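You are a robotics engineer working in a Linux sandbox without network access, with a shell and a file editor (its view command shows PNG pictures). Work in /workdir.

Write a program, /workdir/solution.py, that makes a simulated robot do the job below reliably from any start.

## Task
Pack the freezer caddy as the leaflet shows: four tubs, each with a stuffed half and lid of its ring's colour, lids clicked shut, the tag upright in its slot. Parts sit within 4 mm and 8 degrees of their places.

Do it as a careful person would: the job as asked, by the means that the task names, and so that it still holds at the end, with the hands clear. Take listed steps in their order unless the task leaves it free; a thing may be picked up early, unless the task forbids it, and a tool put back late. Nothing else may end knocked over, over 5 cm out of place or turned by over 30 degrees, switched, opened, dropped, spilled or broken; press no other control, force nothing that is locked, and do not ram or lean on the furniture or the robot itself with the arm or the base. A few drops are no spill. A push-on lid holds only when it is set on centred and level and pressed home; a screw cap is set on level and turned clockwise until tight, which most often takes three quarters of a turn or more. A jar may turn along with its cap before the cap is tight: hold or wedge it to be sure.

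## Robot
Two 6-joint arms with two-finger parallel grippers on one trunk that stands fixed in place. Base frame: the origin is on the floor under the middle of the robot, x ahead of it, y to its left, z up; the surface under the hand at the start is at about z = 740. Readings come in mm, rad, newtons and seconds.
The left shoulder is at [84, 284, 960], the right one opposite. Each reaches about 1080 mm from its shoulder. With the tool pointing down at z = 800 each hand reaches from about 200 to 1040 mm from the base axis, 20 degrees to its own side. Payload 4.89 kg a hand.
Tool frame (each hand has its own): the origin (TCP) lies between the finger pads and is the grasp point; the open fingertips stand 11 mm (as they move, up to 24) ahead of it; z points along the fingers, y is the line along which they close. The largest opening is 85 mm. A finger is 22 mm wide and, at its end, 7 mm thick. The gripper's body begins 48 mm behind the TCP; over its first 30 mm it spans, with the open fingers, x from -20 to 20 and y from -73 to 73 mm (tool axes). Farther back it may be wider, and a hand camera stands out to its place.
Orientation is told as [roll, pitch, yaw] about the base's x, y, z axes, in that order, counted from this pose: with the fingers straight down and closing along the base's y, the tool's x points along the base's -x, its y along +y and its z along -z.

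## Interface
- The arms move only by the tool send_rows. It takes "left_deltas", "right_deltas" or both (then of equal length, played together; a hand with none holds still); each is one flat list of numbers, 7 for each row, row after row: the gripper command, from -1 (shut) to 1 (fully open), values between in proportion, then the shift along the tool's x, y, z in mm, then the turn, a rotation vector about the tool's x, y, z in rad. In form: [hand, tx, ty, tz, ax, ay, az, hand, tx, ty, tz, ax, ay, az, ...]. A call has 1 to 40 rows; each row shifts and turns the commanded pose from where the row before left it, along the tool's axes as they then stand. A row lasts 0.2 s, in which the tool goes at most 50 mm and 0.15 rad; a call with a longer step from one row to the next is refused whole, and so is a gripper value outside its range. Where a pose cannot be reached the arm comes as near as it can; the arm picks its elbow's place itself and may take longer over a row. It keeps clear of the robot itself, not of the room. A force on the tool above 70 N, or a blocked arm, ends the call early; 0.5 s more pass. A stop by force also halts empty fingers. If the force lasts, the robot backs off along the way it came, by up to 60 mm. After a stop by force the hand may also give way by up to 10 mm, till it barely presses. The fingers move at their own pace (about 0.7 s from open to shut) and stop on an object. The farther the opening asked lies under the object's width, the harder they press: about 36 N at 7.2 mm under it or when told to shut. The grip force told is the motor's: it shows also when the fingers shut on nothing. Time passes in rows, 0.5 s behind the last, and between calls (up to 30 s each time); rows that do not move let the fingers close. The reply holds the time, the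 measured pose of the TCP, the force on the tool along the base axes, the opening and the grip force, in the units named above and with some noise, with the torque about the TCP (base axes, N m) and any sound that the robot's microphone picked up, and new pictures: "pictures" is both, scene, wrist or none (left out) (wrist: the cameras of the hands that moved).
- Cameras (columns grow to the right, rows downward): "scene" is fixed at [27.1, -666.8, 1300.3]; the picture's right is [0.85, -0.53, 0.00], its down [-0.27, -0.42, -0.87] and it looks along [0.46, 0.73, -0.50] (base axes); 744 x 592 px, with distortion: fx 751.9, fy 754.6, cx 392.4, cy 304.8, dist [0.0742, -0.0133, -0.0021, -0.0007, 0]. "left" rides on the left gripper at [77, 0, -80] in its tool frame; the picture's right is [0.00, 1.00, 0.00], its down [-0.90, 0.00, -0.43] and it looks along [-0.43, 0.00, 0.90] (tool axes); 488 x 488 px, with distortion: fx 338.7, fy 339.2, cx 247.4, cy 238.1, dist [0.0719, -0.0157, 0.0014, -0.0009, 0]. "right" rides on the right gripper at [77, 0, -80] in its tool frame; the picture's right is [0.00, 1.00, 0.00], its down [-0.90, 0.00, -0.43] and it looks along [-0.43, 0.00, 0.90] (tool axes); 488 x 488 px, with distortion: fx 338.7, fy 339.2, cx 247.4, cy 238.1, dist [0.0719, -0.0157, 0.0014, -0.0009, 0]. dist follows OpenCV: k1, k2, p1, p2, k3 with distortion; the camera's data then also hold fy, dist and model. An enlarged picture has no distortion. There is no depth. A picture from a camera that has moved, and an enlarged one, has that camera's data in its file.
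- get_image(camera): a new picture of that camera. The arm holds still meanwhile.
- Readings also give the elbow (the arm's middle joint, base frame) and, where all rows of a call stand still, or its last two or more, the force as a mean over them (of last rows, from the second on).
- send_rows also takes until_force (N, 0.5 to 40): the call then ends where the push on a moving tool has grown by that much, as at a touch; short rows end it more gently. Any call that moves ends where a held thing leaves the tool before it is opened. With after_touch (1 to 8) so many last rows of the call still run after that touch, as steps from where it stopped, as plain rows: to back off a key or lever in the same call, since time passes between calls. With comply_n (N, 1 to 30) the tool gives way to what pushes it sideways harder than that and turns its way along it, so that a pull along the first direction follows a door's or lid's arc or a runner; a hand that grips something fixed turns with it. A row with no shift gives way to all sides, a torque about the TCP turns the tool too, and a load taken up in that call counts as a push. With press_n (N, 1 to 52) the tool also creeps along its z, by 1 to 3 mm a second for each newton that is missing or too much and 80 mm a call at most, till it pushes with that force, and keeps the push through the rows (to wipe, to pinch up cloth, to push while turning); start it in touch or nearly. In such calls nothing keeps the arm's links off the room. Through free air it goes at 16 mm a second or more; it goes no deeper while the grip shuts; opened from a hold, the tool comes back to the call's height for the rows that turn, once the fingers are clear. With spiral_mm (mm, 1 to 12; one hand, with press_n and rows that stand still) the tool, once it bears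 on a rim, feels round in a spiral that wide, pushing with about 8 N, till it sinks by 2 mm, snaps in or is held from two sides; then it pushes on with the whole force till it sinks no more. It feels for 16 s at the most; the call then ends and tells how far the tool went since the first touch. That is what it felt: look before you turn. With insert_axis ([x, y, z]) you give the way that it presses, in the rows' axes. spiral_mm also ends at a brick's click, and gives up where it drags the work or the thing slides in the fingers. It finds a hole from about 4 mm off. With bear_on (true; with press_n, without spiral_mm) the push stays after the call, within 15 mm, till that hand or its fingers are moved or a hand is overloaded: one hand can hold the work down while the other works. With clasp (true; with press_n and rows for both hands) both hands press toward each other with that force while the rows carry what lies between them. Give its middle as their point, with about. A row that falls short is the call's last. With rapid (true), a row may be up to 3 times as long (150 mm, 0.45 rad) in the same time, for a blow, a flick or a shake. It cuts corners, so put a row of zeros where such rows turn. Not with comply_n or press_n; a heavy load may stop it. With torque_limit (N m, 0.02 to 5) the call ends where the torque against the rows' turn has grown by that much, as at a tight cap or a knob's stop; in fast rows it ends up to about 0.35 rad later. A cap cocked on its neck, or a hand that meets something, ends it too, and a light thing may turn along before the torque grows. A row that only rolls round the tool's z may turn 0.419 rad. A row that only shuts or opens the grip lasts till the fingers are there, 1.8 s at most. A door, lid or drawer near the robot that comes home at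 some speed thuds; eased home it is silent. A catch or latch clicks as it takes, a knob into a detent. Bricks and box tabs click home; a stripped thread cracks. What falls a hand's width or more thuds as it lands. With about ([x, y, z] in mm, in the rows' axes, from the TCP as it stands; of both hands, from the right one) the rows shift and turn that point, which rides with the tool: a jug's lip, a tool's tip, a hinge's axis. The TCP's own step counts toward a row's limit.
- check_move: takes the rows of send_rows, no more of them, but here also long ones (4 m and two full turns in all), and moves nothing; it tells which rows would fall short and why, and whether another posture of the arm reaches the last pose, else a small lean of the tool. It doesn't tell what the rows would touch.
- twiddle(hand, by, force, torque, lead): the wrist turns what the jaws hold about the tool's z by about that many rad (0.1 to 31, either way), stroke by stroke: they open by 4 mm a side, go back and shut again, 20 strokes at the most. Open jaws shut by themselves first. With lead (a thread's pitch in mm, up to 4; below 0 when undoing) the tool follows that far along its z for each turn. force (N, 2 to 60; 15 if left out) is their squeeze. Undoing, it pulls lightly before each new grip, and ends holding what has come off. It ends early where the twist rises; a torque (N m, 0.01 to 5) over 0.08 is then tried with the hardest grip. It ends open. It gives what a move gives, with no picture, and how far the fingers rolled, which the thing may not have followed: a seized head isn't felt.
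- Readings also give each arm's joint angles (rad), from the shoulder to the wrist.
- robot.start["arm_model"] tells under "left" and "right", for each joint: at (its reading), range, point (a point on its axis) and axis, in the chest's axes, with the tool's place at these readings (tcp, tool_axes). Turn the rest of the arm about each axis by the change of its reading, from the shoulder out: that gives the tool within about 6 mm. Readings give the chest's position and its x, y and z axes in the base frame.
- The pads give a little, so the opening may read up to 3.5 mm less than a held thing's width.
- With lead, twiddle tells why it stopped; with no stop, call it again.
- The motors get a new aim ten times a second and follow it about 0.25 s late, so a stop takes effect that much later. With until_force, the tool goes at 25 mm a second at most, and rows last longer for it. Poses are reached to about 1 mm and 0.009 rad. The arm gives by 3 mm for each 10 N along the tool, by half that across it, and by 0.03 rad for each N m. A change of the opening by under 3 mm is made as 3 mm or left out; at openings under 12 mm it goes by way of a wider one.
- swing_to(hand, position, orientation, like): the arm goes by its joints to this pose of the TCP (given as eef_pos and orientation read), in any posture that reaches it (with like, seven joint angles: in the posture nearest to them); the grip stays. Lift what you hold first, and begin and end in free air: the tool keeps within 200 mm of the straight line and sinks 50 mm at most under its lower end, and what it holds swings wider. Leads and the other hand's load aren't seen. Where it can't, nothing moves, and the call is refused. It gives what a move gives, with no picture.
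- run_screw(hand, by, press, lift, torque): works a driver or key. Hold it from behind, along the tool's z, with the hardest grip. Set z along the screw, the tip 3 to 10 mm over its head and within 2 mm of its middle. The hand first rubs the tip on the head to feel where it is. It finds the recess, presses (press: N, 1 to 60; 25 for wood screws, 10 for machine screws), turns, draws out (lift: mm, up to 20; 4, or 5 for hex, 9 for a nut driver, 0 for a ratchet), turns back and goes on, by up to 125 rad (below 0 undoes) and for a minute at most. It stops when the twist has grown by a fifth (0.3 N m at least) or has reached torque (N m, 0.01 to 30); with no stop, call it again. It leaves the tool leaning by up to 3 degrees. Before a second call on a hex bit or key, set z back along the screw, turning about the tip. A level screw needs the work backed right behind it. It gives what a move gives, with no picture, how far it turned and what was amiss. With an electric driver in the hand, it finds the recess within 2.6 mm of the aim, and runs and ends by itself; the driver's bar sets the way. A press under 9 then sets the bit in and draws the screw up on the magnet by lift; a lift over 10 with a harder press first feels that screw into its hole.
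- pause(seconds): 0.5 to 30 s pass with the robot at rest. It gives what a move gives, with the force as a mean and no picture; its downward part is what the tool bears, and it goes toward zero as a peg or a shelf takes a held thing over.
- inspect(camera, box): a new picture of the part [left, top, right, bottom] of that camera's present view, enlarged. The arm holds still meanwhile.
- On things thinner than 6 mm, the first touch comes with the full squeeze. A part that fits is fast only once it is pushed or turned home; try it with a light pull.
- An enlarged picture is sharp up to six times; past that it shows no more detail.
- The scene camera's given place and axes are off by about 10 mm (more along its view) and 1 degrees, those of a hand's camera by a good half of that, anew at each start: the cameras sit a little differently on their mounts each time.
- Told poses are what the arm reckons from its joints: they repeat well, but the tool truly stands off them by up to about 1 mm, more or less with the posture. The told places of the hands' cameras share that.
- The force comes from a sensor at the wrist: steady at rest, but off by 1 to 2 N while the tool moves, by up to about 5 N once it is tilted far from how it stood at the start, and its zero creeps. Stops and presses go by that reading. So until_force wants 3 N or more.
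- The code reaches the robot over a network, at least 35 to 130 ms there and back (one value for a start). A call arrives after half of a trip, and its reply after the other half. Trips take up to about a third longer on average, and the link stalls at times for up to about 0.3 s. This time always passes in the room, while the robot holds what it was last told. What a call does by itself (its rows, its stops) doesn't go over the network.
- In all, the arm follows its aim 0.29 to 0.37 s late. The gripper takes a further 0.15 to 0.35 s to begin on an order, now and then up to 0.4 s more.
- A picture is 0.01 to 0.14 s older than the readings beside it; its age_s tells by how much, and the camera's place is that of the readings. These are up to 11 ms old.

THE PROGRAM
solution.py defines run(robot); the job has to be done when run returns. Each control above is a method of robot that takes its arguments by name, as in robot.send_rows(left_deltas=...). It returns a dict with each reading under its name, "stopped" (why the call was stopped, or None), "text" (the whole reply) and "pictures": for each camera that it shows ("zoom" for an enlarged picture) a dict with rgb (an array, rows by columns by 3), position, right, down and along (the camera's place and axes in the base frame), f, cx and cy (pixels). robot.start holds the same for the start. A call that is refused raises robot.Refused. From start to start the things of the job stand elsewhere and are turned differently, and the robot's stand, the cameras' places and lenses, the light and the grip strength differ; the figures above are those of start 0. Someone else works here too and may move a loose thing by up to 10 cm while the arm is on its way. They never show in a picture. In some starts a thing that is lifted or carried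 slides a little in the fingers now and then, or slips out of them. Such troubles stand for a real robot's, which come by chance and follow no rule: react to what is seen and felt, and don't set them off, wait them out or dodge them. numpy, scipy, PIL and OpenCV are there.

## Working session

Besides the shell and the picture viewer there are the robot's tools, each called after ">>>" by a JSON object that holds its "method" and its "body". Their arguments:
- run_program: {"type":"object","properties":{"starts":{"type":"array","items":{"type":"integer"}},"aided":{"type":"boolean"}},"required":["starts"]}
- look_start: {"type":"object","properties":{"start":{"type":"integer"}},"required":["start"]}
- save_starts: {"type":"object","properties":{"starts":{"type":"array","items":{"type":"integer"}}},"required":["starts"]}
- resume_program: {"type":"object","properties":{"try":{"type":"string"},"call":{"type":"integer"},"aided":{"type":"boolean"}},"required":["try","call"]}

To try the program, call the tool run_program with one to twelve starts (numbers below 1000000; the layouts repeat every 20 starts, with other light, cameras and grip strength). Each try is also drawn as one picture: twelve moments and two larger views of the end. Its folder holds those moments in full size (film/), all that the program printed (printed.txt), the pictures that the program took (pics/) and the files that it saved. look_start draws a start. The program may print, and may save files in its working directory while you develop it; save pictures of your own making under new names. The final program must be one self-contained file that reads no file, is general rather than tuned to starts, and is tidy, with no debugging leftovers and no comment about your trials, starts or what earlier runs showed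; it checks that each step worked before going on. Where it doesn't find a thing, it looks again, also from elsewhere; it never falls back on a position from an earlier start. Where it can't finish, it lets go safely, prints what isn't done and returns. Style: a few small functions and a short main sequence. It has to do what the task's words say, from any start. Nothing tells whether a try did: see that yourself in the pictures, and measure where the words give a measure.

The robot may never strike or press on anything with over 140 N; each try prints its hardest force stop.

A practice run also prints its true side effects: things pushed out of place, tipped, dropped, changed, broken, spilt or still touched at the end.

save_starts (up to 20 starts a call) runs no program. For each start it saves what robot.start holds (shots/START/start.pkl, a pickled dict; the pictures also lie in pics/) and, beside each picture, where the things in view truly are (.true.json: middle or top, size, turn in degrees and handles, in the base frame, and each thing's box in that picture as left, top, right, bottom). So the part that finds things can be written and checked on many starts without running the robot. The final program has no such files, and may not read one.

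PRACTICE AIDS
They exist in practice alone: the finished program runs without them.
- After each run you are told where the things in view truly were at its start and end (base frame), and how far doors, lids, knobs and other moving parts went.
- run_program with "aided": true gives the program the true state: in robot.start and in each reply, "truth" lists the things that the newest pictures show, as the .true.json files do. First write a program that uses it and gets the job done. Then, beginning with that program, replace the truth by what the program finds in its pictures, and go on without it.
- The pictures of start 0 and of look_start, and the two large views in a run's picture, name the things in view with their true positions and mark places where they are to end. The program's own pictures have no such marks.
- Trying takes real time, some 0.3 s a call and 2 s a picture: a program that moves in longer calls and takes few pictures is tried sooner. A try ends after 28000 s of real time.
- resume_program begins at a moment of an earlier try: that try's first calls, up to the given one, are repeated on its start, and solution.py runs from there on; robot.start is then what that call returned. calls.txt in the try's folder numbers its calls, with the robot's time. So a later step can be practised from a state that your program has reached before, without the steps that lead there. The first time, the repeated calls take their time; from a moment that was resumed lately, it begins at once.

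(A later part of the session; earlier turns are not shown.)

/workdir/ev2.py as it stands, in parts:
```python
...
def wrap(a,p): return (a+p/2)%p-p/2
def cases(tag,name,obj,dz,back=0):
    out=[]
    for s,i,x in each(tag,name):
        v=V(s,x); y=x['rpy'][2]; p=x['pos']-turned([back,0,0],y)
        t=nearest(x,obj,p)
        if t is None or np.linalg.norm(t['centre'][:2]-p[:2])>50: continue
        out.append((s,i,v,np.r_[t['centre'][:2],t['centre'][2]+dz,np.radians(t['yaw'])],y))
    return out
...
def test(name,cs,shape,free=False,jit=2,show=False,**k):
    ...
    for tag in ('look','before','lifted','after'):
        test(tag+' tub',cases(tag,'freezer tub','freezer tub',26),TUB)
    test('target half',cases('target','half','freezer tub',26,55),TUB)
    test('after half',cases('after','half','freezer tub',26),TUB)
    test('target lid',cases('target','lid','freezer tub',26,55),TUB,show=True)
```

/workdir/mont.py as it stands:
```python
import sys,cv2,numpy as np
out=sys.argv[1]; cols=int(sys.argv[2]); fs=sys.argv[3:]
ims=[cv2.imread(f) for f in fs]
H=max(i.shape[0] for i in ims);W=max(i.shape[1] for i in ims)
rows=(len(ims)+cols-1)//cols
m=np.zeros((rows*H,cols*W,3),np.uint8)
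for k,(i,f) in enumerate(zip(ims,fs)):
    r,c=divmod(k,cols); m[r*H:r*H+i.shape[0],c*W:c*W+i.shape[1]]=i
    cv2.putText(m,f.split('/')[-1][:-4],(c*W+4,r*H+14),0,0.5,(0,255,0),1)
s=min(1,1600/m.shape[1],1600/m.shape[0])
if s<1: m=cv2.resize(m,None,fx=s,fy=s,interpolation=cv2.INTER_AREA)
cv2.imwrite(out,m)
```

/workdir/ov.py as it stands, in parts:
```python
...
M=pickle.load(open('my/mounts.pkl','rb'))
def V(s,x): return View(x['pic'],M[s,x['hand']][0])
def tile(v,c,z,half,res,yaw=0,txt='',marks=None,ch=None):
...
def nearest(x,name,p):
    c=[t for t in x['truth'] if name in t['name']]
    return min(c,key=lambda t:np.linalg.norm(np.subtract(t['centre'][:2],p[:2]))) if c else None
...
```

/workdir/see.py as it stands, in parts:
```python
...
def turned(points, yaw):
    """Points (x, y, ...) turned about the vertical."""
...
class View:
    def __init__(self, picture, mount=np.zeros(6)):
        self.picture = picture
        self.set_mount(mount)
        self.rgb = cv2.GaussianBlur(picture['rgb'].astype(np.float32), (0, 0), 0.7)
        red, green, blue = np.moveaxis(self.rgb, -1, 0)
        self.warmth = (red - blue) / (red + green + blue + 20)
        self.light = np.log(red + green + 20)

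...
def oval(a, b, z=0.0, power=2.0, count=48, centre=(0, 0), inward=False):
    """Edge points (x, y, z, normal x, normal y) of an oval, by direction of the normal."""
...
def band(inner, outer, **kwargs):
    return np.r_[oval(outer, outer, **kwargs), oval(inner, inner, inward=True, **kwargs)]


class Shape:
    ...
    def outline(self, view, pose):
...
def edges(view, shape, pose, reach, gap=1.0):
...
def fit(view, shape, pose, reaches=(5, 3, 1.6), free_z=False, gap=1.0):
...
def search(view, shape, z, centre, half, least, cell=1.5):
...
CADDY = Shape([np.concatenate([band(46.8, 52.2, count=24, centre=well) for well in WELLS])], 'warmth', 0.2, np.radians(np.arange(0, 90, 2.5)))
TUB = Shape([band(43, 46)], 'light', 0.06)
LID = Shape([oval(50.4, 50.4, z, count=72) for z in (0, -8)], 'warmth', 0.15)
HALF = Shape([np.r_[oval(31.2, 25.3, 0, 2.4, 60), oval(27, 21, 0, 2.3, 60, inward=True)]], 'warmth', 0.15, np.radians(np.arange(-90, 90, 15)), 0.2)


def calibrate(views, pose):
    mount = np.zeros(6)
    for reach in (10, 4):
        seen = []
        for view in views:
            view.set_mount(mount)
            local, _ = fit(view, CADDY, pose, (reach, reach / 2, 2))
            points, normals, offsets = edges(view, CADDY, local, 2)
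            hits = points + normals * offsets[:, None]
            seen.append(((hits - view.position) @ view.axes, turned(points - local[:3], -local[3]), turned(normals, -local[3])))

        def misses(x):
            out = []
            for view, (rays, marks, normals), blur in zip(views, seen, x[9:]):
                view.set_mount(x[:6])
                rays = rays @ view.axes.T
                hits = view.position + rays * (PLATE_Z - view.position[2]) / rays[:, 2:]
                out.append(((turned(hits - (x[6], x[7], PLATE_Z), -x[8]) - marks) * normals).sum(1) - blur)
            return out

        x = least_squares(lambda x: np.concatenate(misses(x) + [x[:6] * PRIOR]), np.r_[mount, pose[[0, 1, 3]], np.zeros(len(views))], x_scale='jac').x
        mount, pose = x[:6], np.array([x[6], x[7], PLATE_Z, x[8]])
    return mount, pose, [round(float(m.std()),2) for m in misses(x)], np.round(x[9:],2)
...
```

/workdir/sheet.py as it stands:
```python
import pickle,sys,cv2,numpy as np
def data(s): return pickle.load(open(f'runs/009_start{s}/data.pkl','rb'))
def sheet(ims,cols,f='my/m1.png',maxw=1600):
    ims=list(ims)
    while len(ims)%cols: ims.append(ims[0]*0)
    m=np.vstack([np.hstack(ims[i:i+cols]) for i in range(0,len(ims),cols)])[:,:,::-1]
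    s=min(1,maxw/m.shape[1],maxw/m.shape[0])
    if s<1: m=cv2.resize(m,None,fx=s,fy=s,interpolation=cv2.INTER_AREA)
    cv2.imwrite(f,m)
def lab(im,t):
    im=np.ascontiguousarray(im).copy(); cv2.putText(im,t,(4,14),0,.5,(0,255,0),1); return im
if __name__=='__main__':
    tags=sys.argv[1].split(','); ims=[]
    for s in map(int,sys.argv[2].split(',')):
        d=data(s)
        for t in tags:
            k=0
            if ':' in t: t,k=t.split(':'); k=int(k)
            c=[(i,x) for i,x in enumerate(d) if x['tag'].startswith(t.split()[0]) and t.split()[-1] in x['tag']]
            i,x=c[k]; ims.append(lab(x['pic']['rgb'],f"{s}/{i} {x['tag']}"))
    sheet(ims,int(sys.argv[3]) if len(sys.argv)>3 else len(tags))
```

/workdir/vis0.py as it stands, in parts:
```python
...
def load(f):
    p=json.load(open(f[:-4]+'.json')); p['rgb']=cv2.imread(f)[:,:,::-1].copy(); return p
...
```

```bash
cd /workdir; cat > ev3.py <<'E'
from ev2 import *
def prof(name,cs,shape,N):
    n=shape.levels.shape[1]; acc={}
    for s,i,v,pose,y in cs:
        pose=pose.copy()
        if len(shape.turns)==1: pose[3]=y
        else: pose[3]=y+wrap(pose[3]-y,np.pi)
        P,nn,o=edges(v,shape,pose,3)
        for p,q,t in zip(P,nn,o):
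            a=turned(q,-y); inw=(p-pose[:3])[:2]@q[:2]<0; r=turned(p-pose[:3],-y)
            acc.setdefault((inw,int(np.round(np.degrees(np.arctan2(r[1],r[0]))/30))%12),[]).append(t)
    for inw in (False,True):
        if (inw,3) in acc or (inw,6) in acc: print(f'{name:12s}','in ' if inw else 'out',' '.join(f'{np.median(acc[inw,k]):5.1f}' if (inw,k) in acc else '    -' for k in range(12)))
for tag in('look','before','hover','after'): prof(tag+' lid',cases(tag,'lid','lid',-5),LID,72)
for tag in('look','before','after'): prof(tag+' tub',cases(tag,'freezer tub','freezer tub',26),TUB,48)
prof('target half',cases('target','half','freezer tub',26,55),TUB,48)
prof('after half',cases('after','half','freezer tub',26),TUB,48)
for tag in('look','before','hover','after'): prof(tag+' half',cases(tag,'half','half',10),HALF,72)
prof('in tub',cases('target','lid','half',10,55),HALF,72)
ims=[]
for tag in('look','hover','after'):
    for s,i,v,p,y in cases(tag,'lid','lid',-5)[::9]:
        ims.append(tile(v,p,p[2],62,.25,y,f'{s}/{i}',LID.outline(v,p)[0]))
sheet(ims,3)
E
python3 ev3.py
```

```text
look lid     out  -0.8  -0.9  -0.8  -0.7  -0.2   0.0   0.2   0.2   0.2   0.0  -0.6  -1.0
before lid   out  -1.0  -1.4  -0.9  -1.0  -0.2  -0.2   0.2   0.0   0.0  -0.4  -0.5  -1.4
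hover lid    out  -1.2  -1.6  -1.4  -1.2  -0.4   0.0   0.2   0.2   0.0  -0.2  -0.8  -0.1
after lid    out  -1.2  -1.0  -1.0  -0.8  -0.4   1.1  -0.4   0.2   0.2   0.2  -0.6  -0.9
look tub     out  -0.2  -0.4  -0.2   0.2   0.6   0.6   1.2   1.2   1.0   0.2   0.0   0.0
look tub     in    0.0   0.2   0.4  -0.2  -0.5  -0.6  -1.0  -1.0  -0.6  -0.3   0.0   0.0
before tub   out   0.5  -0.4  -0.4  -0.1   0.8   0.8   1.6   1.4   2.0  -0.8  -0.1  -0.2
before tub   in   -0.9  -0.5  -0.3   0.1  -0.8  -1.1  -1.0  -1.0  -0.4   0.0  -0.2   0.0
after tub    out  -0.2  -0.4  -0.2   0.2   0.8   0.8   1.4   1.6   0.8   0.2   0.0   0.2
after tub    in    0.6   1.0   1.2   0.2  -0.4  -0.6  -1.0  -1.0  -0.8  -0.2   0.0   0.2
target half  out   1.2   0.0  -0.2   0.6  -0.4  -0.2   0.0   0.2   0.2   0.8   0.4   0.4
target half  in    0.0   0.4   0.6   0.0  -0.2  -0.4  -0.6  -0.6  -0.8  -0.8  -0.4   0.0
after half   out   0.0   0.0  -0.2   0.2   0.0   0.6   1.8   0.8   0.6   1.0   0.4   0.2
after half   in   -0.2   0.0  -0.2   0.0   1.2  -0.4  -0.4  -0.4  -0.7  -1.0  -0.8  -0.4
look half    out   0.0   0.6   0.0   0.0   0.4   1.3   1.8   2.0   0.8   0.4   0.4   0.8
look half    in      -     -  -0.2   0.4   0.6   0.5  -0.2   0.2  -0.4  -0.2  -0.2     -
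before half  out  -0.2   0.6   0.0   0.0   0.4   1.2     -   1.6   0.8   0.4   0.4   0.8
before half  in      -     -  -0.4   0.4   0.4   0.4  -0.2   0.2  -0.4  -0.3     -     -
hover half   out  -0.2   0.0  -0.6  -0.8  -0.2   0.4     -   1.0   0.2  -0.2   0.0   0.6
hover half   in      -     -     -   1.0   0.8   0.4  -0.2   0.0  -0.2  -0.6     -     -
after half   out   0.0   0.6  -0.2  -0.5   0.0   1.0     -   1.4   0.4   0.2   0.4   0.8
after half   in      -     -   0.0   0.4   0.6   0.6   0.2   0.4   0.2  -0.1   0.1     -
in tub       out   0.0   0.2   0.6   0.0   0.6   0.0   0.0   0.3   1.2   0.8   1.2   0.4
in tub       in    1.4   0.2   0.4   0.4   1.0   0.7   0.4   0.8   0.8   0.0   0.2   0.4
```

View /workdir/my/m1.png

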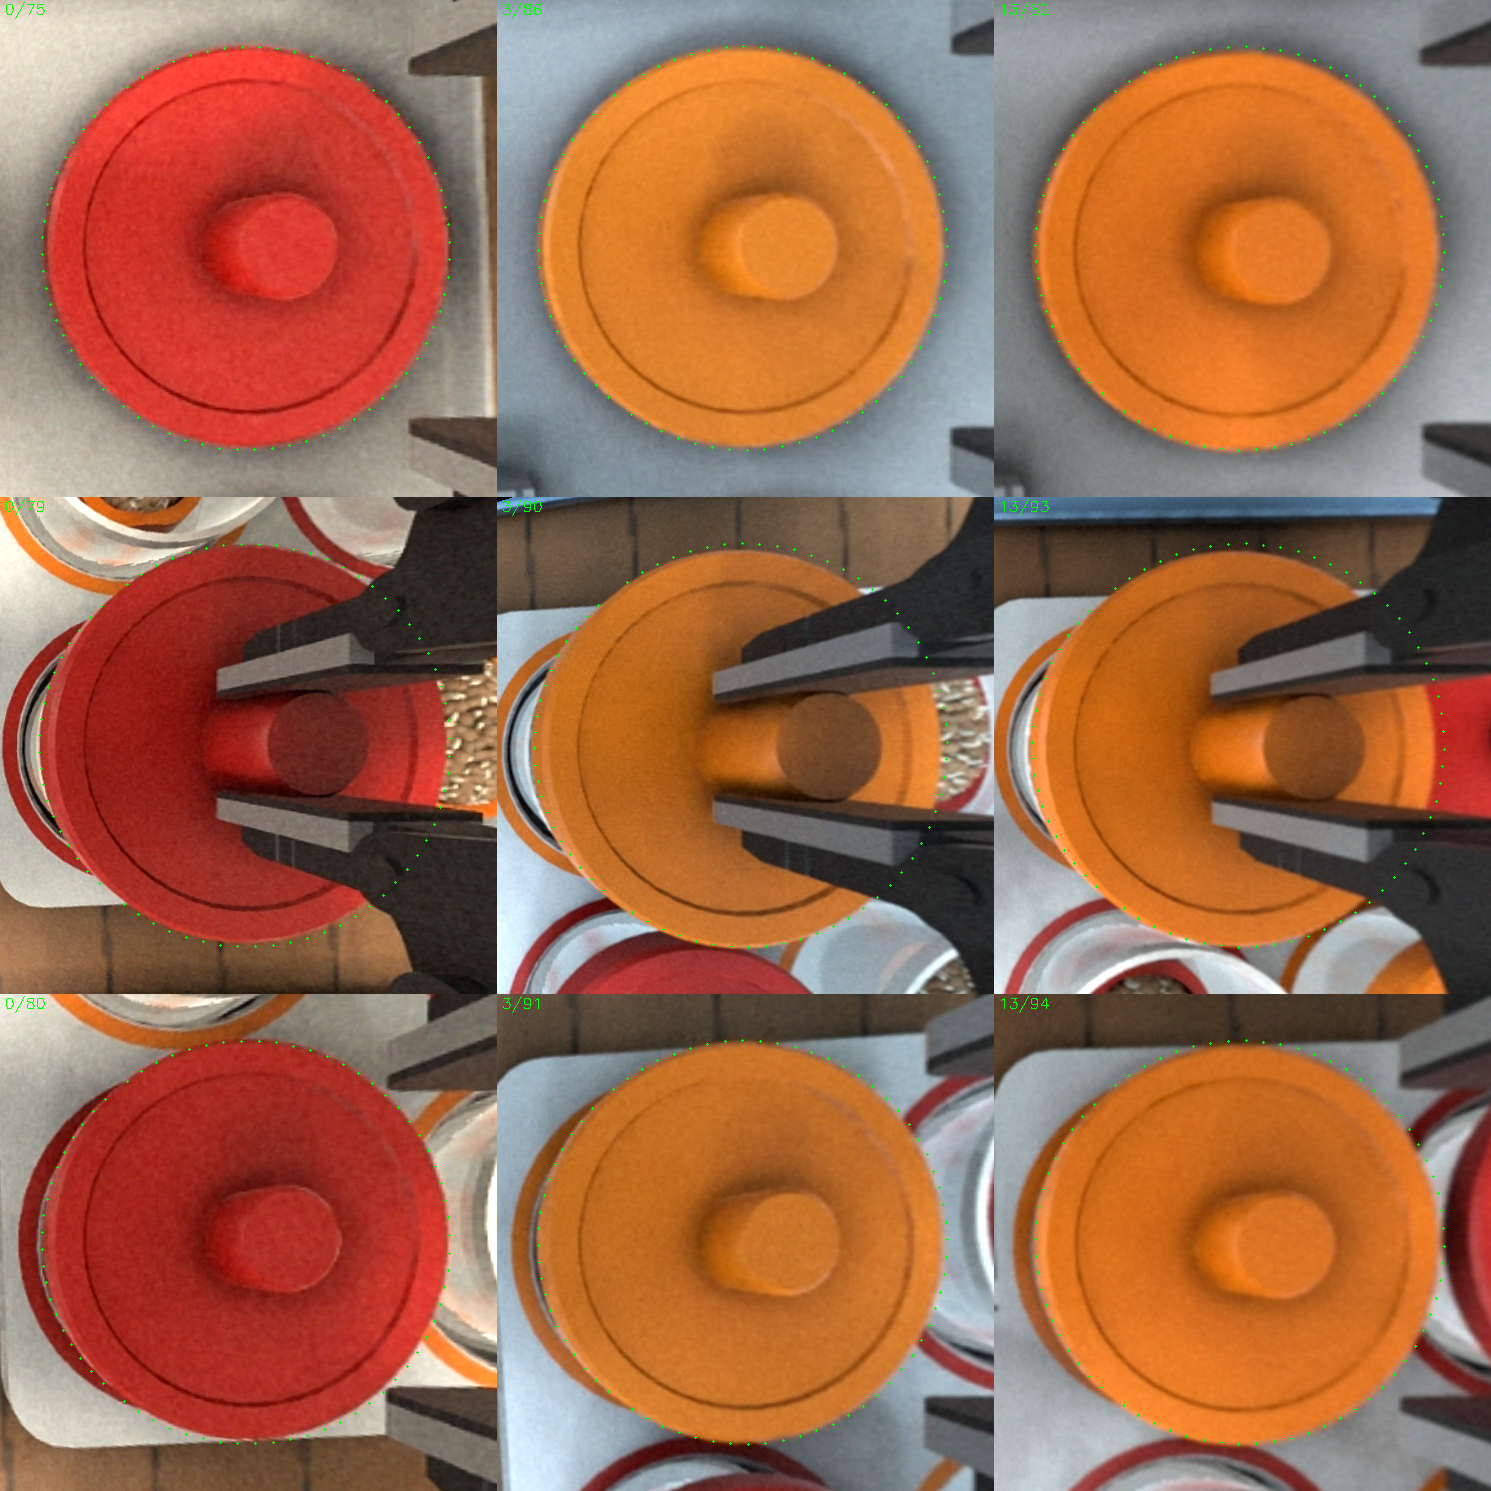

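```bash
cd /workdir; python3 - <<'E'
s=open('see.py').read()
s=s.replace("band(43, 46)","band(43.5, 46.5)").replace("oval(50.4, 50.4, z, count=72) for z in (0, -8)","oval(50.2, 50.2, z, count=72) for z in (0, -7.5)").replace("oval(31.2, 25.3, 0, 2.4, 60), oval(27, 21, 0, 2.3, 60, inward=True)","oval(31.6, 25.3, 0, 2.4, 60), oval(26.8, 20.8, 0, 2.3, 60, inward=True)")
open('see.py','w').write(s)
s=open('ev2.py').read()
s=s.replace("'lid',-5)","'lid',-6.2)").replace("tub',26","tub',25.2")
open('ev2.py','w').write(s)
E
python3 ev2.py | cut -c1-130
cat > ev4.py <<'E'
from ov import *
ims=[]
for s in (0,1,3,4,13,14):
    d=data(s); t=nearest(d[11],'tag',np.zeros(2))
    for i in (0,11,12,13):
        ims.append(tile(V(s,d[i]),t['centre'],800,60,.4,np.radians(t['yaw']),f'{s}/{i}'))
sheet(ims,4)
E
python3 ev4.py
```

```text
look half      31 mean [ 0.19 -0.38  0.    0.44  0.8 ] sd [0.65 0.53 0.   0.62 0.04] max [2.49 2.   0.   1.98] minq 0.72
before half    30 mean [ 0.09 -0.34  0.    0.31  0.81] sd [0.57 0.54 0.   0.71 0.07] max [1.79 1.82 0.   1.44] minq 0.64
lifted half    30 mean [-0.27 -0.36  0.    0.27  0.73] sd [0.73 0.56 0.   1.03 0.14] max [2.06 1.54 0.   3.68] minq 0.52
   free z      30 mean [-0.41 -0.29  0.73  0.15  0.74] sd [0.94 0.59 2.11 0.77 0.15] max [2.54 1.55 6.77 2.22] minq 0.42
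target half    23 mean [-0.55 -0.46  0.   -0.16  0.8 ] sd [0.71 0.59 0.   0.99 0.07] max [1.94 1.9  0.   2.49] minq 0.62
   free z      23 mean [-0.3  -0.45 -0.25 -0.3   0.84] sd [0.57 0.59 0.6  0.99 0.11] max [1.16 1.9  1.33 3.11] minq 0.6
hover half     23 mean [-0.28 -0.42  0.   -0.49  0.83] sd [0.58 0.55 0.   0.75 0.07] max [1.25 1.6  0.   1.9 ] minq 0.65
   free z      23 mean [-0.14 -0.45 -0.16 -0.45  0.85] sd [0.47 0.55 0.47 0.77 0.08] max [1.16 1.67 1.03 1.63] minq 0.64
after half     23 mean [ 0.29 -0.33  0.    0.11  0.82] sd [0.77 0.59 0.   0.4  0.07] max [1.86 1.37 0.   0.81] minq 0.69
half in tub    23 mean [ 0.14 -0.31  0.    0.05  0.82] sd [0.63 0.36 0.   0.36 0.06] max [1.29 1.02 0.   1.03] minq 0.69
look lid       25 mean [ 0.08 -0.3   0.    0.    1.  ] sd [0.69 0.64 0.   0.   0.01] max [1.2 1.6 0.  0. ] minq 0.97
before lid     25 mean [ 0.1  -0.29  0.    0.    0.79] sd [0.66 0.63 0.   0.   0.05] max [1.25 1.55 0.   0.  ] minq 0.61
lifted lid     25 mean [-0.15 -0.35  0.    0.    0.74] sd [0.73 0.51 0.   0.   0.06] max [1.45 1.53 0.   0.  ] minq 0.58
   free z      25 mean [-0.21 -0.34  0.24  0.    0.76] sd [0.69 0.52 0.41 0.   0.05] max [1.39 1.54 0.92 0.  ] minq 0.67
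target lid     24 mean [ 0.01 -0.21  0.    0.    0.7 ] sd [0.85 0.41 0.   0.   0.06] max [1.4  0.82 0.   0.  ] minq 0.57
   free z      24 mean [ 0.02 -0.21  0.05  0.    0.72] sd [0.76 0.42 0.4  0.   0.06] max [1.28 0.92 0.82 0.  ] minq 0.57
hover lid      24 mean [-0.04 -0.36  0.    0.    0.67] sd [0.6  0.45 0.   0.   0.06] max [1.24 1.04 0.   0.  ] minq 0.54
   free z      24 mean [-0.12 -0.35  0.19  0.    0.68] sd [0.55 0.44 0.44 0.   0.06] max [1.2  1.04 0.97 0.  ] minq 0.56
after lid      24 mean [ 0.24 -0.28  0.    0.    0.73] sd [0.65 0.58 0.   0.   0.08] max [1.68 1.14 0.   0.  ] minq 0.6
   free z      24 mean [-1.38 -0.29  1.84  0.    0.67] sd [1.81 0.65 2.42 0.   0.14] max [4.91 1.54 7.36 0.  ] minq 0.4
look tub       24 mean [-0.25 -0.08  0.    0.    0.86] sd [0.47 0.55 0.   0.   0.04] max [1.19 1.18 0.   0.  ] minq 0.78
before tub     24 mean [-0.11 -0.05  0.    0.    0.48] sd [0.45 0.57 0.   0.   0.09] max [1.03 1.37 0.   0.  ] minq 0.3
lifted tub     24 mean [-0.07 -0.16  0.    0.    0.44] sd [0.5  0.87 0.   0.   0.1 ] max [1.4  1.88 0.   0.  ] minq 0.24
after tub      24 mean [-0.47 -0.2   0.    0.    0.81] sd [0.49 0.73 0.   0.   0.07] max [1.45 1.65 0.   0.  ] minq 0.7
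target half    23 mean [ 0.11 -0.59  0.    0.    0.77] sd [0.59 0.65 0.   0.   0.05] max [1.35 1.63 0.   0.  ] minq 0.69
after half     23 mean [ 0.21 -0.43  0.    0.    0.84] sd [0.62 0.48 0.   0.   0.04] max [1.78 1.31 0.   0.  ] minq 0.77
target lid     24 mean [ 0.36 -0.41  0.    0.    0.7 ] sd [0.62 0.42 0.   0.   0.04] max [1.65 1.11 0.   0.  ] minq 0.62
```

View /workdir/my/m1.png

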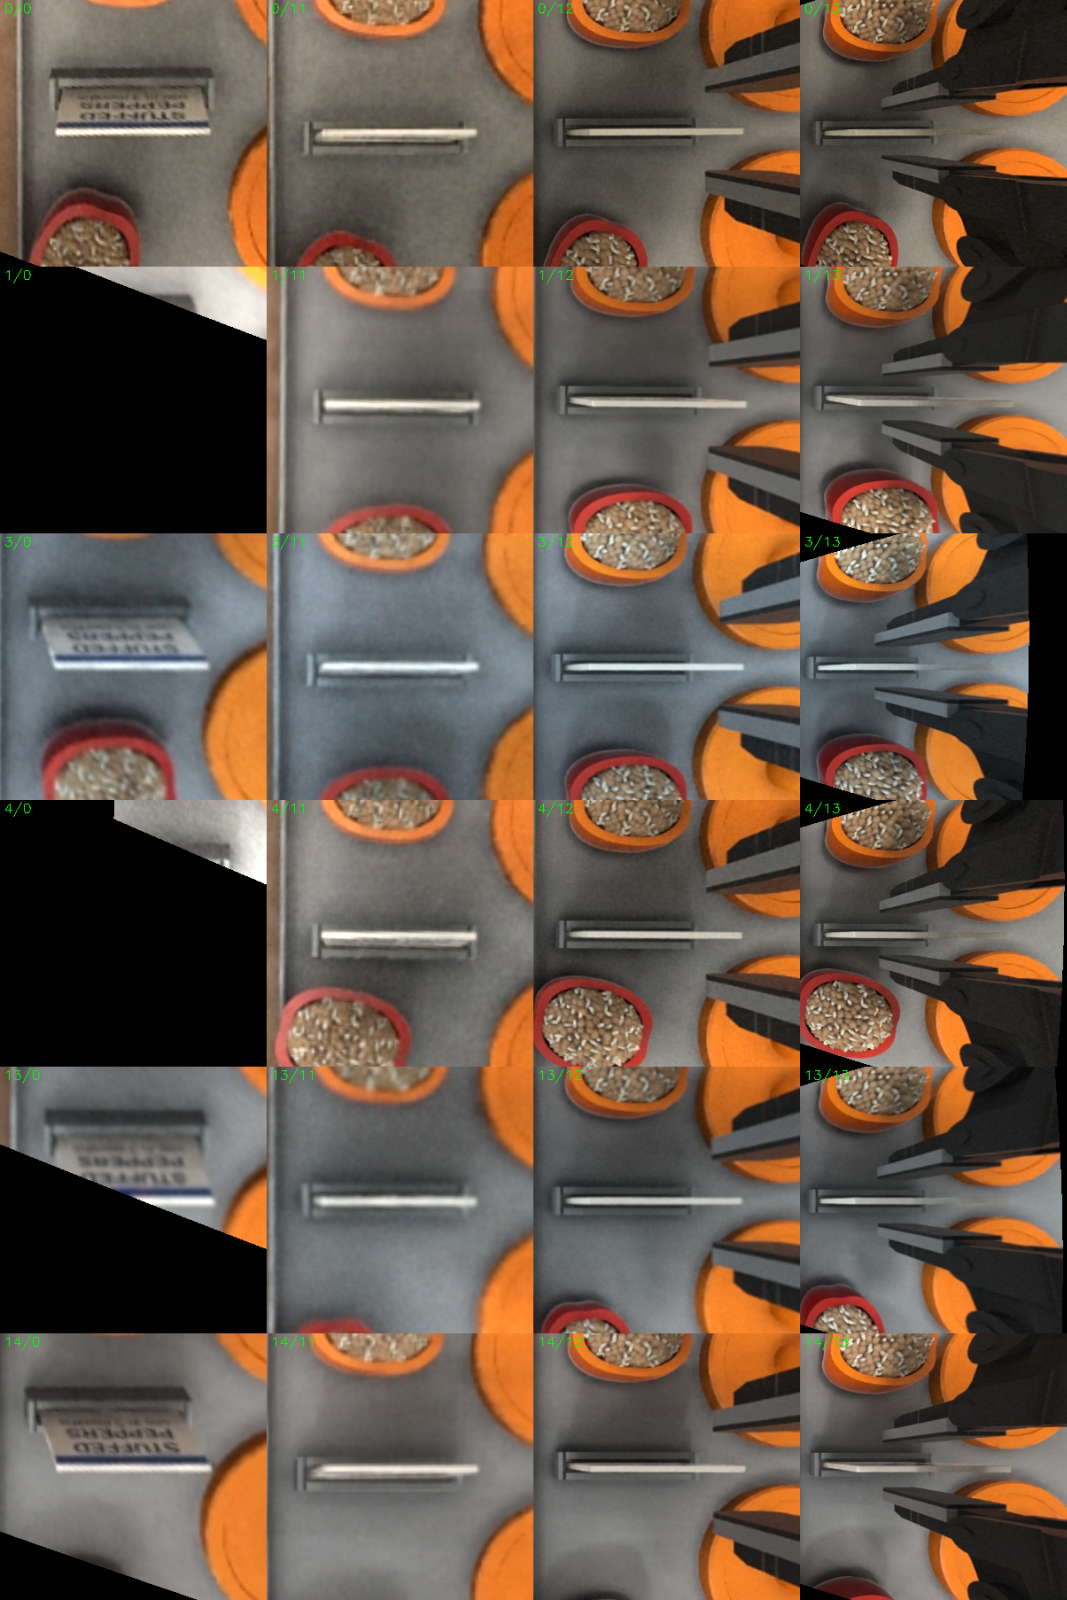

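```bash
cd /workdir; python3 - <<'E'
s=open('see.py').read()
s=s.replace("self.light = np.log(red + green + 20)","self.light = np.log(self.rgb.min(2) + 15)")
s=s.replace("\n\ndef calibrate",'''TAG = Shape([[(x, 1.5 * side, 0, 0, side) for side in (-1, 1) for x in np.linspace(-33, 33, 24)]
             + [(35 * end, y, 0, end, 0) for end in (-1, 1) for y in np.linspace(-0.5, 0.5, 8)]], 'light', 0.4, np.radians(np.arange(-90, 90, 4)), 0.15)


def calibrate''')
open('see.py','w').write(s)
E
python3 ev2.py | tail -7 | cut -c1-130
cat > ev5.py <<'E'
from ev2 import *
import time
for tag in('look','before'): test(tag+' tag',cases(tag,'tag','freezer tag',28),TAG)
K={'freezer tub':(TUB,795.2,770),'lid':(LID,752.8,759),'half':(HALF,773,763),'freezer tag':(TAG,800,772)}
res={k:([],[]) for k in K}
for s in (0,1,3,4,13,14):
    d=data(s); c=M[s,'right'][1]; last=None
    for i,x in enumerate(d):
        if x['tag']!='tray' or (i>12 and i%2): continue
        v=V(s,x); cen=(c[0]-20,x['pos'][1])
        for k,(sh,z,cz) in K.items():
            if k=='freezer tag' and i>20: continue
            f=search(v,sh,z,cen,290,.2)
            T=[t for t in x['truth'] if t['name'].endswith(k) and abs(t['centre'][2]-cz)<3 and np.linalg.norm(t['centre'][:2]-c[:2])>130 and np.abs(np.subtract(t['centre'][:2],cen)).max()<260]
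            used=set()
            for p,q in f:
                if np.linalg.norm(p[:2]-c[:2])<130: continue
                p2,q2=fit(v,sh,p,(4,2.5),gap=1.5)
                m=[j for j,t in enumerate(T) if np.linalg.norm(t['centre'][:2]-p[:2])<10]
                if m: used.add(m[0]); res[k][0].append((round(float(q),2),round(float(q2),2),np.linalg.norm(T[m[0]]['centre'][:2]-p2[:2]).round(1).item(),s,i))
                else: res[k][1].append((round(float(q),2),round(float(q2),2),s,i,np.round(p[:2]-c[:2]).tolist()))
            for j,t in enumerate(T):
                if j not in used: print('missed',s,i,t['name'],t['centre'])
for k,(a,b) in res.items():
    print(k,len(a),'maxerr',max(x[2] for x in a),'\n  true low',sorted(a)[:5],'\n  true lowq',sorted(a,key=lambda x:x[1])[:4],'\n  false high',sorted(b)[::-1][:5],'\n  false highq',sorted(b,key=lambda x:-x[1])[:4])
E
time python3 ev5.py
```

```text
look tub       24 mean [-0.23 -0.09  0.    0.    0.83] sd [0.48 0.56 0.   0.   0.05] max [1.18 1.22 0.   0.  ] minq 0.7
before tub     24 mean [-0.13 -0.21  0.    0.    0.48] sd [0.62 0.76 0.   0.   0.09] max [1.84 1.98 0.   0.  ] minq 0.31
lifted tub     24 mean [-0.06 -0.27  0.    0.    0.41] sd [0.5  0.88 0.   0.   0.12] max [1.4  2.07 0.   0.  ] minq 0.21
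after tub      24 mean [-0.47 -0.21  0.    0.    0.78] sd [0.5  0.74 0.   0.   0.07] max [1.49 1.65 0.   0.  ] minq 0.68
target half    23 mean [ 0.09 -0.59  0.    0.    0.72] sd [0.58 0.65 0.   0.   0.05] max [1.32 1.66 0.   0.  ] minq 0.59
after half     23 mean [ 0.23 -0.42  0.    0.    0.8 ] sd [0.62 0.49 0.   0.   0.03] max [1.77 1.31 0.   0.  ] minq 0.73
target lid     24 mean [ 0.29 -0.39  0.    0.    0.72] sd [0.64 0.42 0.   0.   0.04] max [1.66 1.14 0.   0.  ] minq 0.62
look tag       6 mean [-0.13 -0.45  0.   -0.32  0.98] sd [0.72 0.63 0.   0.42 0.05] max [1.1  1.37 0.   1.06] minq 0.86
before tag     6 mean [-0.06  0.47  0.    2.05  0.37] sd [0.68 1.03 0.   3.   0.07] max [1.36 2.11 0.   5.76] minq 0.27
freezer tub 59 maxerr 1.9 
  true low [(0.94, 0.41, 1.1, 1, 10), (0.95, 0.34, 1.7, 1, 10), (0.95, 0.56, 1.3, 13, 10), (0.95, 0.56, 1.5, 13, 18), (0.96, 0.39, 1.6, 1, 18)] 
  true lowq [(0.95, 0.34, 1.7, 1, 10), (0.96, 0.39, 1.6, 1, 18), (0.98, 0.4, 1.3, 1, 18), (0.94, 0.41, 1.1, 1, 10)] 
  false high [(0.43, 0.17, 0, 32, [233.0, 177.0]), (0.42, 0.16, 14, 60, [-16.0, 149.0]), (0.42, 0.15, 4, 10, [125.0, 213.0]), (0.41, 0.33, 4, 54, [-164.0, 196.0]), (0.41, 0.31, 1, 40, [-163.0, 377.0])] 
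  false highq [(0.28, 0.39, 3, 5, [82.0, -237.0]), (0.28, 0.38, 3, 78, [83.0, -241.0]), (0.29, 0.36, 14, 78, [132.0, -357.0]), (0.32, 0.35, 14, 5, [134.0, -356.0])]
lid 99 maxerr 2.5 
  true low [(0.82, 0.78, 1.7, 14, 78), (0.89, 0.85, 0.4, 0, 74), (0.96, 0.88, 1.5, 4, 102), (0.98, 0.89, 1.5, 14, 11), (0.98, 0.93, 1.4, 14, 5)] 
  true lowq [(1.0, 0.56, 0.9, 4, 11), (1.0, 0.56, 0.3, 4, 98), (1.0, 0.57, 0.7, 0, 11), (1.0, 0.57, 1.9, 1, 5)] 
  false high [(0.45, 0.24, 4, 18, [-67.0, 364.0]), (0.44, 0.24, 4, 32, [-67.0, 365.0]), (0.43, 0.39, 4, 10, [-67.0, 363.0]), (0.39, 0.39, 4, 10, [-50.0, 226.0]), (0.39, 0.38, 4, 18, [-50.0, 228.0])] 
  false highq [(0.35, 0.4, 3, 10, [-24.0, 235.0]), (0.33, 0.4, 14, 10, [14.0, 224.0]), (0.35, 0.39, 3, 18, [-24.0, 233.0]), (0.34, 0.39, 3, 32, [-24.0, 233.0])]
half 92 maxerr 3.2 
  true low [(0.7, 0.48, 2.9, 1, 18), (0.7, 0.5, 3.2, 1, 40), (0.72, 0.54, 3.1, 1, 10), (0.76, 0.45, 1.8, 4, 58), (0.76, 0.53, 1.5, 4, 50)] 
  true lowq [(0.8, 0.43, 1.2, 14, 32), (0.84, 0.45, 2.2, 0, 32), (0.82, 0.45, 2.1, 0, 60), (0.76, 0.45, 1.8, 4, 58)] 
  false high [(0.26, 0.2, 14, 78, [168.0, -213.0]), (0.25, 0.15, 3, 32, [-196.0, 394.0]), (0.25, 0.15, 1, 10, [-187.0, 392.0]), (0.25, 0.13, 3, 46, [-196.0, 393.0]), (0.24, 0.16, 3, 78, [96.0, -88.0])] 
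  false highq [(0.23, 0.28, 4, 18, [246.0, 175.0]), (0.2, 0.24, 3, 78, [122.0, -346.0]), (0.21, 0.22, 3, 92, [266.0, -63.0]), (0.2, 0.22, 4, 102, [248.0, -53.0])]
freezer tag 12 maxerr 2.7 
  true low [(0.85, 0.7, 2.7, 13, 5), (0.85, 0.75, 1.2, 13, 11), (0.9, 0.81, 2.4, 1, 11), (0.93, 0.29, 1.4, 14, 5), (0.94, 0.83, 0.9, 4, 11)] 
  true lowq [(0.95, 0.27, 1.4, 14, 11), (0.93, 0.29, 1.4, 14, 5), (0.96, 0.47, 1.0, 0, 11), (0.95, 0.59, 0.7, 0, 5)] 
  false high [(0.88, 0.8, 14, 10, [-162.0, 375.0]), (0.88, 0.78, 14, 18, [-162.0, 377.0]), (0.87, 0.93, 14, 11, [-122.0, -224.0]), (0.87, 0.89, 14, 5, [-122.0, -224.0]), (0.87, 0.8, 14, 11, [-120.0, -377.0])] 
  false highq [(0.66, 0.97, 13, 18, [92.0, 175.0]), (0.69, 0.97, 14, 10, [59.0, 183.0]), (0.74, 0.97, 14, 18, [59.0, 183.0]), (0.73, 0.95, 1, 18, [-208.0, 211.0])]
real	0m33.718s
user	0m33.583s
sys	0m0.404s
```

```bash
cd /workdir; python3 - <<'E'
s=open('see.py').read()
s=s.replace("""for y in np.linspace(-0.5, 0.5, 8)]], 'light', 0.4,""","""for y in np.linspace(-0.5, 0.5, 8)]
             + [(x * end, 1.5 * side, 0, 0, -side) for end in (-1, 1) for side in (-1, 1) for x in np.linspace(46, 58, 6)]], 'light', 0.7,""")
open('see.py','w').write(s)
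s=open('ev5.py').read()
s=s.replace("res={k","K={k:K[k] for k in K if k in sys.argv[1].split(',')}\nres={k").replace("if k=='freezer tag' and i>20: continue","pass")
open('ev5.py','w').write(s)
E
time python3 ev5.py "freezer tag"
```

```text
look tag       6 mean [-0.06 -0.45  0.   -0.32  0.62] sd [1.22 0.63 0.   0.39 0.08] max [1.94 1.4  0.   0.98] minq 0.49
before tag     6 mean [-0.09 -0.48  0.    0.06  0.27] sd [0.68 1.43 0.   3.37 0.04] max [1.41 3.15 0.   5.87] minq 0.22
freezer tag 12 maxerr 3.3 
  true low [(0.51, 0.49, 3.2, 13, 11), (0.51, 0.49, 3.3, 13, 5), (0.53, 0.11, 1.8, 14, 5), (0.54, 0.14, 1.4, 14, 11), (0.55, 0.45, 0.6, 0, 5)] 
  true lowq [(0.53, 0.11, 1.8, 14, 5), (0.54, 0.14, 1.4, 14, 11), (0.57, 0.34, 1.0, 0, 11), (0.55, 0.45, 0.6, 0, 5)] 
  false high [(0.46, 0.51, 14, 11, [-120.0, -377.0]), (0.46, 0.51, 14, 5, [-120.0, -377.0]), (0.46, 0.2, 4, 84, [-138.0, -310.0]), (0.45, 0.67, 14, 18, [-162.0, 377.0]), (0.45, 0.61, 14, 10, [-162.0, 377.0])] 
  false highq [(0.36, 0.68, 14, 10, [62.0, 183.0]), (0.37, 0.68, 14, 18, [64.0, 183.0]), (0.45, 0.67, 14, 18, [-162.0, 377.0]), (0.43, 0.66, 14, 46, [-162.0, 377.0])]
real	0m42.811s
user	0m42.656s
sys	0m0.368s
```

```bash
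cd /workdir; python3 - <<'E'
s=open('see.py').read()
s=s.replace("self.light = np.log(self.rgb.min(2) + 15)","self.light = np.log(red + green + 20)")
s=s.replace("""
             + [(x * end, 1.5 * side, 0, 0, -side) for end in (-1, 1) for side in (-1, 1) for x in np.linspace(46, 58, 6)]], 'light', 0.7,""","""], 'light', 0.6,""")
open('see.py','w').write(s)
E
time python3 ev5.py "freezer tag,freezer tub"
```

```text
look tag       6 mean [-0.17 -0.45  0.   -0.33  0.97] sd [0.75 0.63 0.   0.43 0.06] max [1.13 1.38 0.   1.02] minq 0.84
before tag     6 mean [-0.07 -0.54  0.   -0.65  0.38] sd [0.69 0.47 0.   0.92 0.05] max [1.42 0.95 0.   2.56] minq 0.3
freezer tub 59 maxerr 1.9 
  true low [(0.96, 0.43, 1.4, 1, 10), (0.97, 0.45, 1.3, 1, 18), (0.97, 0.56, 0.7, 3, 10), (0.98, 0.49, 0.6, 13, 18), (0.98, 0.56, 0.6, 13, 10)] 
  true lowq [(1.0, 0.42, 1.6, 1, 10), (0.96, 0.43, 1.4, 1, 10), (0.97, 0.45, 1.3, 1, 18), (1.0, 0.49, 0.5, 3, 18)] 
  false high [(0.4, 0.24, 0, 74, [-28.0, -151.0]), (0.4, 0.16, 1, 54, [-130.0, -270.0]), (0.4, 0.15, 3, 32, [215.0, 154.0]), (0.4, 0.14, 4, 10, [125.0, 213.0]), (0.39, 0.16, 0, 46, [229.0, 104.0])] 
  false highq [(0.37, 0.36, 4, 5, [-142.0, -321.0]), (0.33, 0.33, 4, 70, [-145.0, -256.0]), (0.35, 0.3, 14, 18, [-109.0, 350.0]), (0.28, 0.29, 13, 5, [-108.0, -377.0])]
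freezer tag 12 maxerr 3.3 
  true low [(0.77, 0.69, 3.2, 13, 11), (0.77, 0.69, 3.3, 13, 5), (0.82, 0.27, 1.4, 14, 5), (0.83, 0.32, 1.3, 14, 11), (0.83, 0.61, 0.7, 0, 5)] 
  true lowq [(0.82, 0.27, 1.4, 14, 5), (0.83, 0.32, 1.3, 14, 11), (0.86, 0.55, 0.8, 0, 11), (0.83, 0.61, 0.7, 0, 5)] 
  false high [(0.71, 0.31, 4, 84, [-138.0, -310.0]), (0.69, 0.3, 4, 70, [-138.0, -310.0]), (0.65, 0.86, 14, 5, [-122.0, -224.0]), (0.64, 0.86, 14, 11, [-122.0, -224.0]), (0.63, 0.47, 14, 92, [-66.0, -295.0])] 
  false highq [(0.39, 0.94, 0, 11, [173.0, -152.0]), (0.65, 0.86, 14, 5, [-122.0, -224.0]), (0.64, 0.86, 14, 11, [-122.0, -224.0]), (0.6, 0.86, 14, 92, [-122.0, -224.0])]
real	0m33.108s
user	0m32.964s
sys	0m0.395s
```

```bash
cd /workdir; ls runs/009_start0/film | head -20; ls runs/009_start0/pics | head -8; tail -5 runs/009_start0/printed.txt | cut -c1-300; sed -n 228,238p runs/009_start0/printed.txt | cut -c1-200; python3 -c "
from sheet import *
import json,glob
for s in (0,1,14):
    for t in data(s)[-1]['truth']: print(s,t['name'],t['centre'],t['yaw'],t['tilt'])
for k in range(20):
    T={}
    for f in glob.glob(f'shots/{k}/pics/*.true.json'):
        j=json.load(open(f))
        for t in (j if isinstance(j,list) else j['things']): T[(t['name'],tuple(t['centre']))]=t
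    c=[t for t in T.values() if 'caddy' in t['name']][0]; y=np.radians(c['yaw']); c=np.array(c['centre'][:2])+13*np.array([-np.sin(y),np.cos(y)])
    print(k,[(n[0][-4:],*np.round(n[1][:2]-c).astype(int).tolist()) for n,t in T.items() if n[0].endswith(('tub','flet','red tub lid'))])
"
```

```text
00_0s.png
01_26s.png
02_57s.png
03_79s.png
04_101s.png
05_127s.png
06_149s.png
07_191s.png
08_240s.png
09_306s.png
10_381s.png
11_460s.png
000_left.json
000_left.png
000_right.json
000_right.png
000_scene.json
000_scene.png
006_right.json
006_right.png
r  450.6 [526.4, 184.4, 899.2] e [ 0.2 -0.3 -0.8] F [0.2, 0.4, -0.4] op 45.6 0.0  
r  453.8 [397.4, -204.3, 1121.1] e [1.4 0.4 1.1] F [0.8, 1.3, -0.1] op 45.6 0.0  
r  456.6 [476.7, 125.3, 999.9] e [ 0.7 -0.  -0.1] F [0.5, 0.3, -0.6] op 45.6 0.0  
r  457.6 [476.9, 125.1, 999.9] e [ 0.9 -0.2 -0.1] F [0.4, 0.3, -0.4] op 45.6 0.2  
r  460.4 [397.5, -204.6, 1120.9] e [1.5 0.1 0.9] F [0.7, 1.2, -0.3] op 45.6 0.1  
r touch 374.3 [418.8, 179.6, 826.9] e [ 0.5  0.7 11.9] F [0.7, 0.3, 1.3] op 24.1 35.5 IN [-0.1 -0.7 20.9] y-88 t0 ['stopped in row 7 (right hand): the force on the tool changed by as much as ']
r push 375.6 [418.8, 179.6, 826.7] e [0.  0.  3.8] F [0.4, 0.4, 8.0] op 24.1 36.2 IN [-0.2  0.3 20.7] y-88 t0 
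r push 377.0 [419.0, 179.8, 826.5] e [0.2 0.2 7.6] F [-0.1, -0.5, 15.5] op 24.1 35.4 IN [ 0.   0.1 20.5] y-88 t0 
      NEW orange stuffed half [419.0, 181.0, 768.0] 94.0 0
r push 378.3 [419.3, 179.6, 825.4] e [ 0.5  0.  10.5] F [-1.4, -2.0, 22.8] op 24.1 35.6 IN [-0.7  0.4 20.4] y-88 t0 ['heard: snap']
r  379.2 [419.1, 179.2, 825.7] e [ 0.3 -0.4  0.3] F [1.8, 2.0, 0.5] op 24.1 35.8 IN [ 0.1 -0.2 20.7] y-88 t0 
r open 380.8 [418.6, 178.8, 825.7] e [-0.2 -0.8  0.3] F [0.7, 0.6, 0.0] op 45.6 0.1 IN [-0.4 -0.7 20.7] y-88 t0 
r  382.4 [418.9, 179.1, 849.9] e [ 0.1 -0.5 -0.5] F [0.1, 0.4, -0.4] op 45.6 0.0  
r  383.5 [418.8, 179.0, 889.7] e [ 0.  -0.6 -0.3] F [0.9, 0.5, -0.6] op 45.6 0.0  
   PLACED orange tub lid [419.0, 178.0, 805.0] -88.0 0
r  384.5 [419.1, 179.1, 900.0] e [ 0.3 -0.5  0. ] F [0.4, 0.9, -0.4] op 45.6 0.1  
0 freezer caddy [489.0, 126.0, 753.0] 93.0 0
0 freezer tub [425.0, 68.0, 771.0] -116.0 0
0 red stuffed half [426.0, 70.0, 768.0] -95.0 0
0 freezer tub [419.0, 178.0, 771.0] 163.0 0
0 orange stuffed half [418.0, 179.0, 768.0] 94.0 0
0 freezer tub [533.0, 74.0, 771.0] -96.0 0
0 orange stuffed half [533.0, 74.0, 768.0] -87.0 0
0 freezer tub [527.0, 184.0, 771.0] -98.0 0
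0 red stuffed half [528.0, 184.0, 768.0] 93.0 0
0 freezer tag [600.0, 132.0, 776.0] 93.0 0
0 red tub lid [425.0, 68.0, 805.0] -88.0 0
0 orange tub lid [419.0, 178.0, 805.0] -88.0 0
0 orange tub lid [533.0, 74.0, 805.0] -87.0 0
0 red tub lid [527.0, 184.0, 805.0] -88.0 0
0 freezer leaflet [799.0, 143.0, 873.0] -91.0 0
0 blue tub tray [465.0, 443.0, 746.0] -95.0 0
1 freezer caddy [602.0, -21.0, 753.0] -85.0 0
1 freezer tub [663.0, 40.0, 771.0] -85.0 0
1 red stuffed half [664.0, 40.0, 768.0] -86.0 0
1 freezer tub [672.0, -70.0, 771.0] -81.0 0
1 orange stuffed half [672.0, -70.0, 768.0] 95.0 0
1 freezer tub [556.0, 32.0, 771.0] -85.0 0
1 orange stuffed half [557.0, 33.0, 768.0] -85.0 0
1 freezer tub [567.0, -78.0, 771.0] -86.0 0
1 red stuffed half [567.0, -78.0, 768.0] 95.0 0
1 freezer tag [490.0, -31.0, 776.0] 95.0 0
1 red tub lid [663.0, 40.0, 805.0] -83.0 0
1 orange tub lid [672.0, -70.0, 805.0] -86.0 0
1 orange tub lid [556.0, 32.0, 805.0] -86.0 0
1 red tub lid [567.0, -78.0, 805.0] -86.0 0
1 freezer leaflet [899.0, -23.0, 873.0] -88.0 0
1 blue tub tray [573.0, 262.0, 746.0] -90.0 0
14 freezer caddy [560.0, 61.0, 753.0] 80.0 0
14 freezer tub [482.0, 18.0, 771.0] -100.0 0
14 red stuffed half [482.0, 18.0, 768.0] -101.0 0
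14 freezer tub [504.0, 128.0, 771.0] 172.0 0
14 orange stuffed half [503.0, 127.0, 768.0] 80.0 0
14 freezer tub [591.0, -1.0, 771.0] -100.0 0
14 orange stuffed half [591.0, -2.0, 768.0] -100.0 0
14 freezer tub [609.0, 109.0, 771.0] -98.0 0
14 red stuffed half [609.0, 108.0, 768.0] -100.0 0
14 freezer tag [669.0, 42.0, 776.0] 80.0 0
14 red tub lid [482.0, 18.0, 805.0] -89.0 0
14 orange tub lid [504.0, 128.0, 805.0] -89.0 0
14 orange tub lid [591.0, -1.0, 805.0] -89.0 0
14 red tub lid [609.0, 109.0, 805.0] -89.0 0
14 freezer leaflet [871.0, 142.0, 873.0] -93.0 0
14 blue tub tray [555.0, 360.0, 746.0] -89.0 0
0 [(' tub', 116, 397), (' tub', 109, 245), (' tub', -18, 381), (' tub', -28, 257), (' lid', 126, -234), (' lid', 131, -358)]
1 [(' tub', 68, 343), (' tub', 67, 219), (' tub', -52, 344), (' tub', -53, 220), (' lid', 86, -231), (' lid', 94, -354)]
2 [(' tub', 57, 409), (' tub', 73, 286), (' tub', -62, 393), (' tub', -46, 270), (' lid', 105, -247), (' lid', 107, -371)]
3 [(' tub', 59, 386), (' tub', 79, 264), (' tub', -59, 367), (' tub', -39, 244), (' lid', 104, -229), (' lid', 115, -353)]
4 [(' tub', 45, 375), (' tub', 59, 252), (' tub', -75, 361), (' tub', -61, 238), (' lid', 83, -226), (' lid', 91, -349), ('flet', 277, 51)]
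5 [(' tub', 98, 399), (' tub', 136, 251), (' tub', -20, 377), (' tub', 3, 255), (' lid', 127, -234), (' lid', 142, -357)]
6 [(' tub', 115, 392), (' tub', 114, 268), (' tub', -5, 393), (' tub', -6, 269), (' lid', 108, -252), (' lid', 120, -376)]
7 [(' tub', 113, 340), (' tub', 106, 216), (' tub', -7, 346), (' tub', -13, 223), (' lid', 125, -291), (' lid', 126, -415)]
8 [(' tub', 40, 390), (' tub', 77, 244), (' tub', -77, 367), (' tub', -53, 245), (' lid', 81, -282), (' lid', 92, -406)]
9 [(' tub', 115, 409), (' tub', 101, 274), (' tub', -16, 402), (' tub', -19, 278), (' lid', 103, -230), (' lid', 121, -352)]
10 [(' tub', 114, 396), (' tub', 129, 272), (' tub', -5, 381), (' tub', 10, 258), (' lid', 152, -246), (' lid', 160, -370)]
11 [(' tub', 106, 354), (' tub', 112, 230), (' tub', -14, 347), (' tub', -8, 224), (' lid', 139, -229), (' lid', 151, -352)]
12 [(' tub', 75, 399), (' tub', 100, 278), (' tub', -43, 374), (' tub', -17, 253), (' lid', 128, -237), (' lid', 136, -360)]
13 [(' tub', 106, 351), (' tub', 106, 227), (' tub', -14, 351), (' tub', -14, 227), (' lid', 120, -257), (' lid', 128, -380)]
14 [(' tub', 116, 361), (' tub', 133, 209), (' tub', -4, 359), (' tub', -2, 235), (' lid', 159, -231), (' lid', 161, -355)]
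15 [(' tub', 48, 381), (' tub', 69, 259), (' tub', -70, 360), (' tub', -49, 238), (' lid', 89, -226), (' lid', 92, -350), ('flet', 287, 61)]
16 [(' tub', 74, 364), (' tub', 81, 241), (' tub', -46, 357), (' tub', -39, 233), (' lid', 85, -226), (' lid', 99, -349)]
17 [(' tub', 79, 368), (' tub', 99, 256), (' tub', -41, 356), (' tub', -28, 233), (' lid', 133, -252), (' lid', 139, -376), ('flet', 297, 62)]
18 [(' tub', 106, 359), (' tub', 94, 236), (' tub', -14, 370), (' tub', -25, 247), (' lid', 118, -271), (' lid', 124, -395), ('flet', 307, -38)]
19 [(' tub', 19, 397), (' tub', 55, 227), (' tub', -98, 361), (' tub', -84, 238), (' lid', 61, -240), (' lid', 65, -363)]
```

```bash
cd /workdir; python3 mont.py my/m1.png 4 shots/{0,1,2,3,4,5,6,7,9,10,14,19}/pics/000_scene.png
```

```text
(no output)
```

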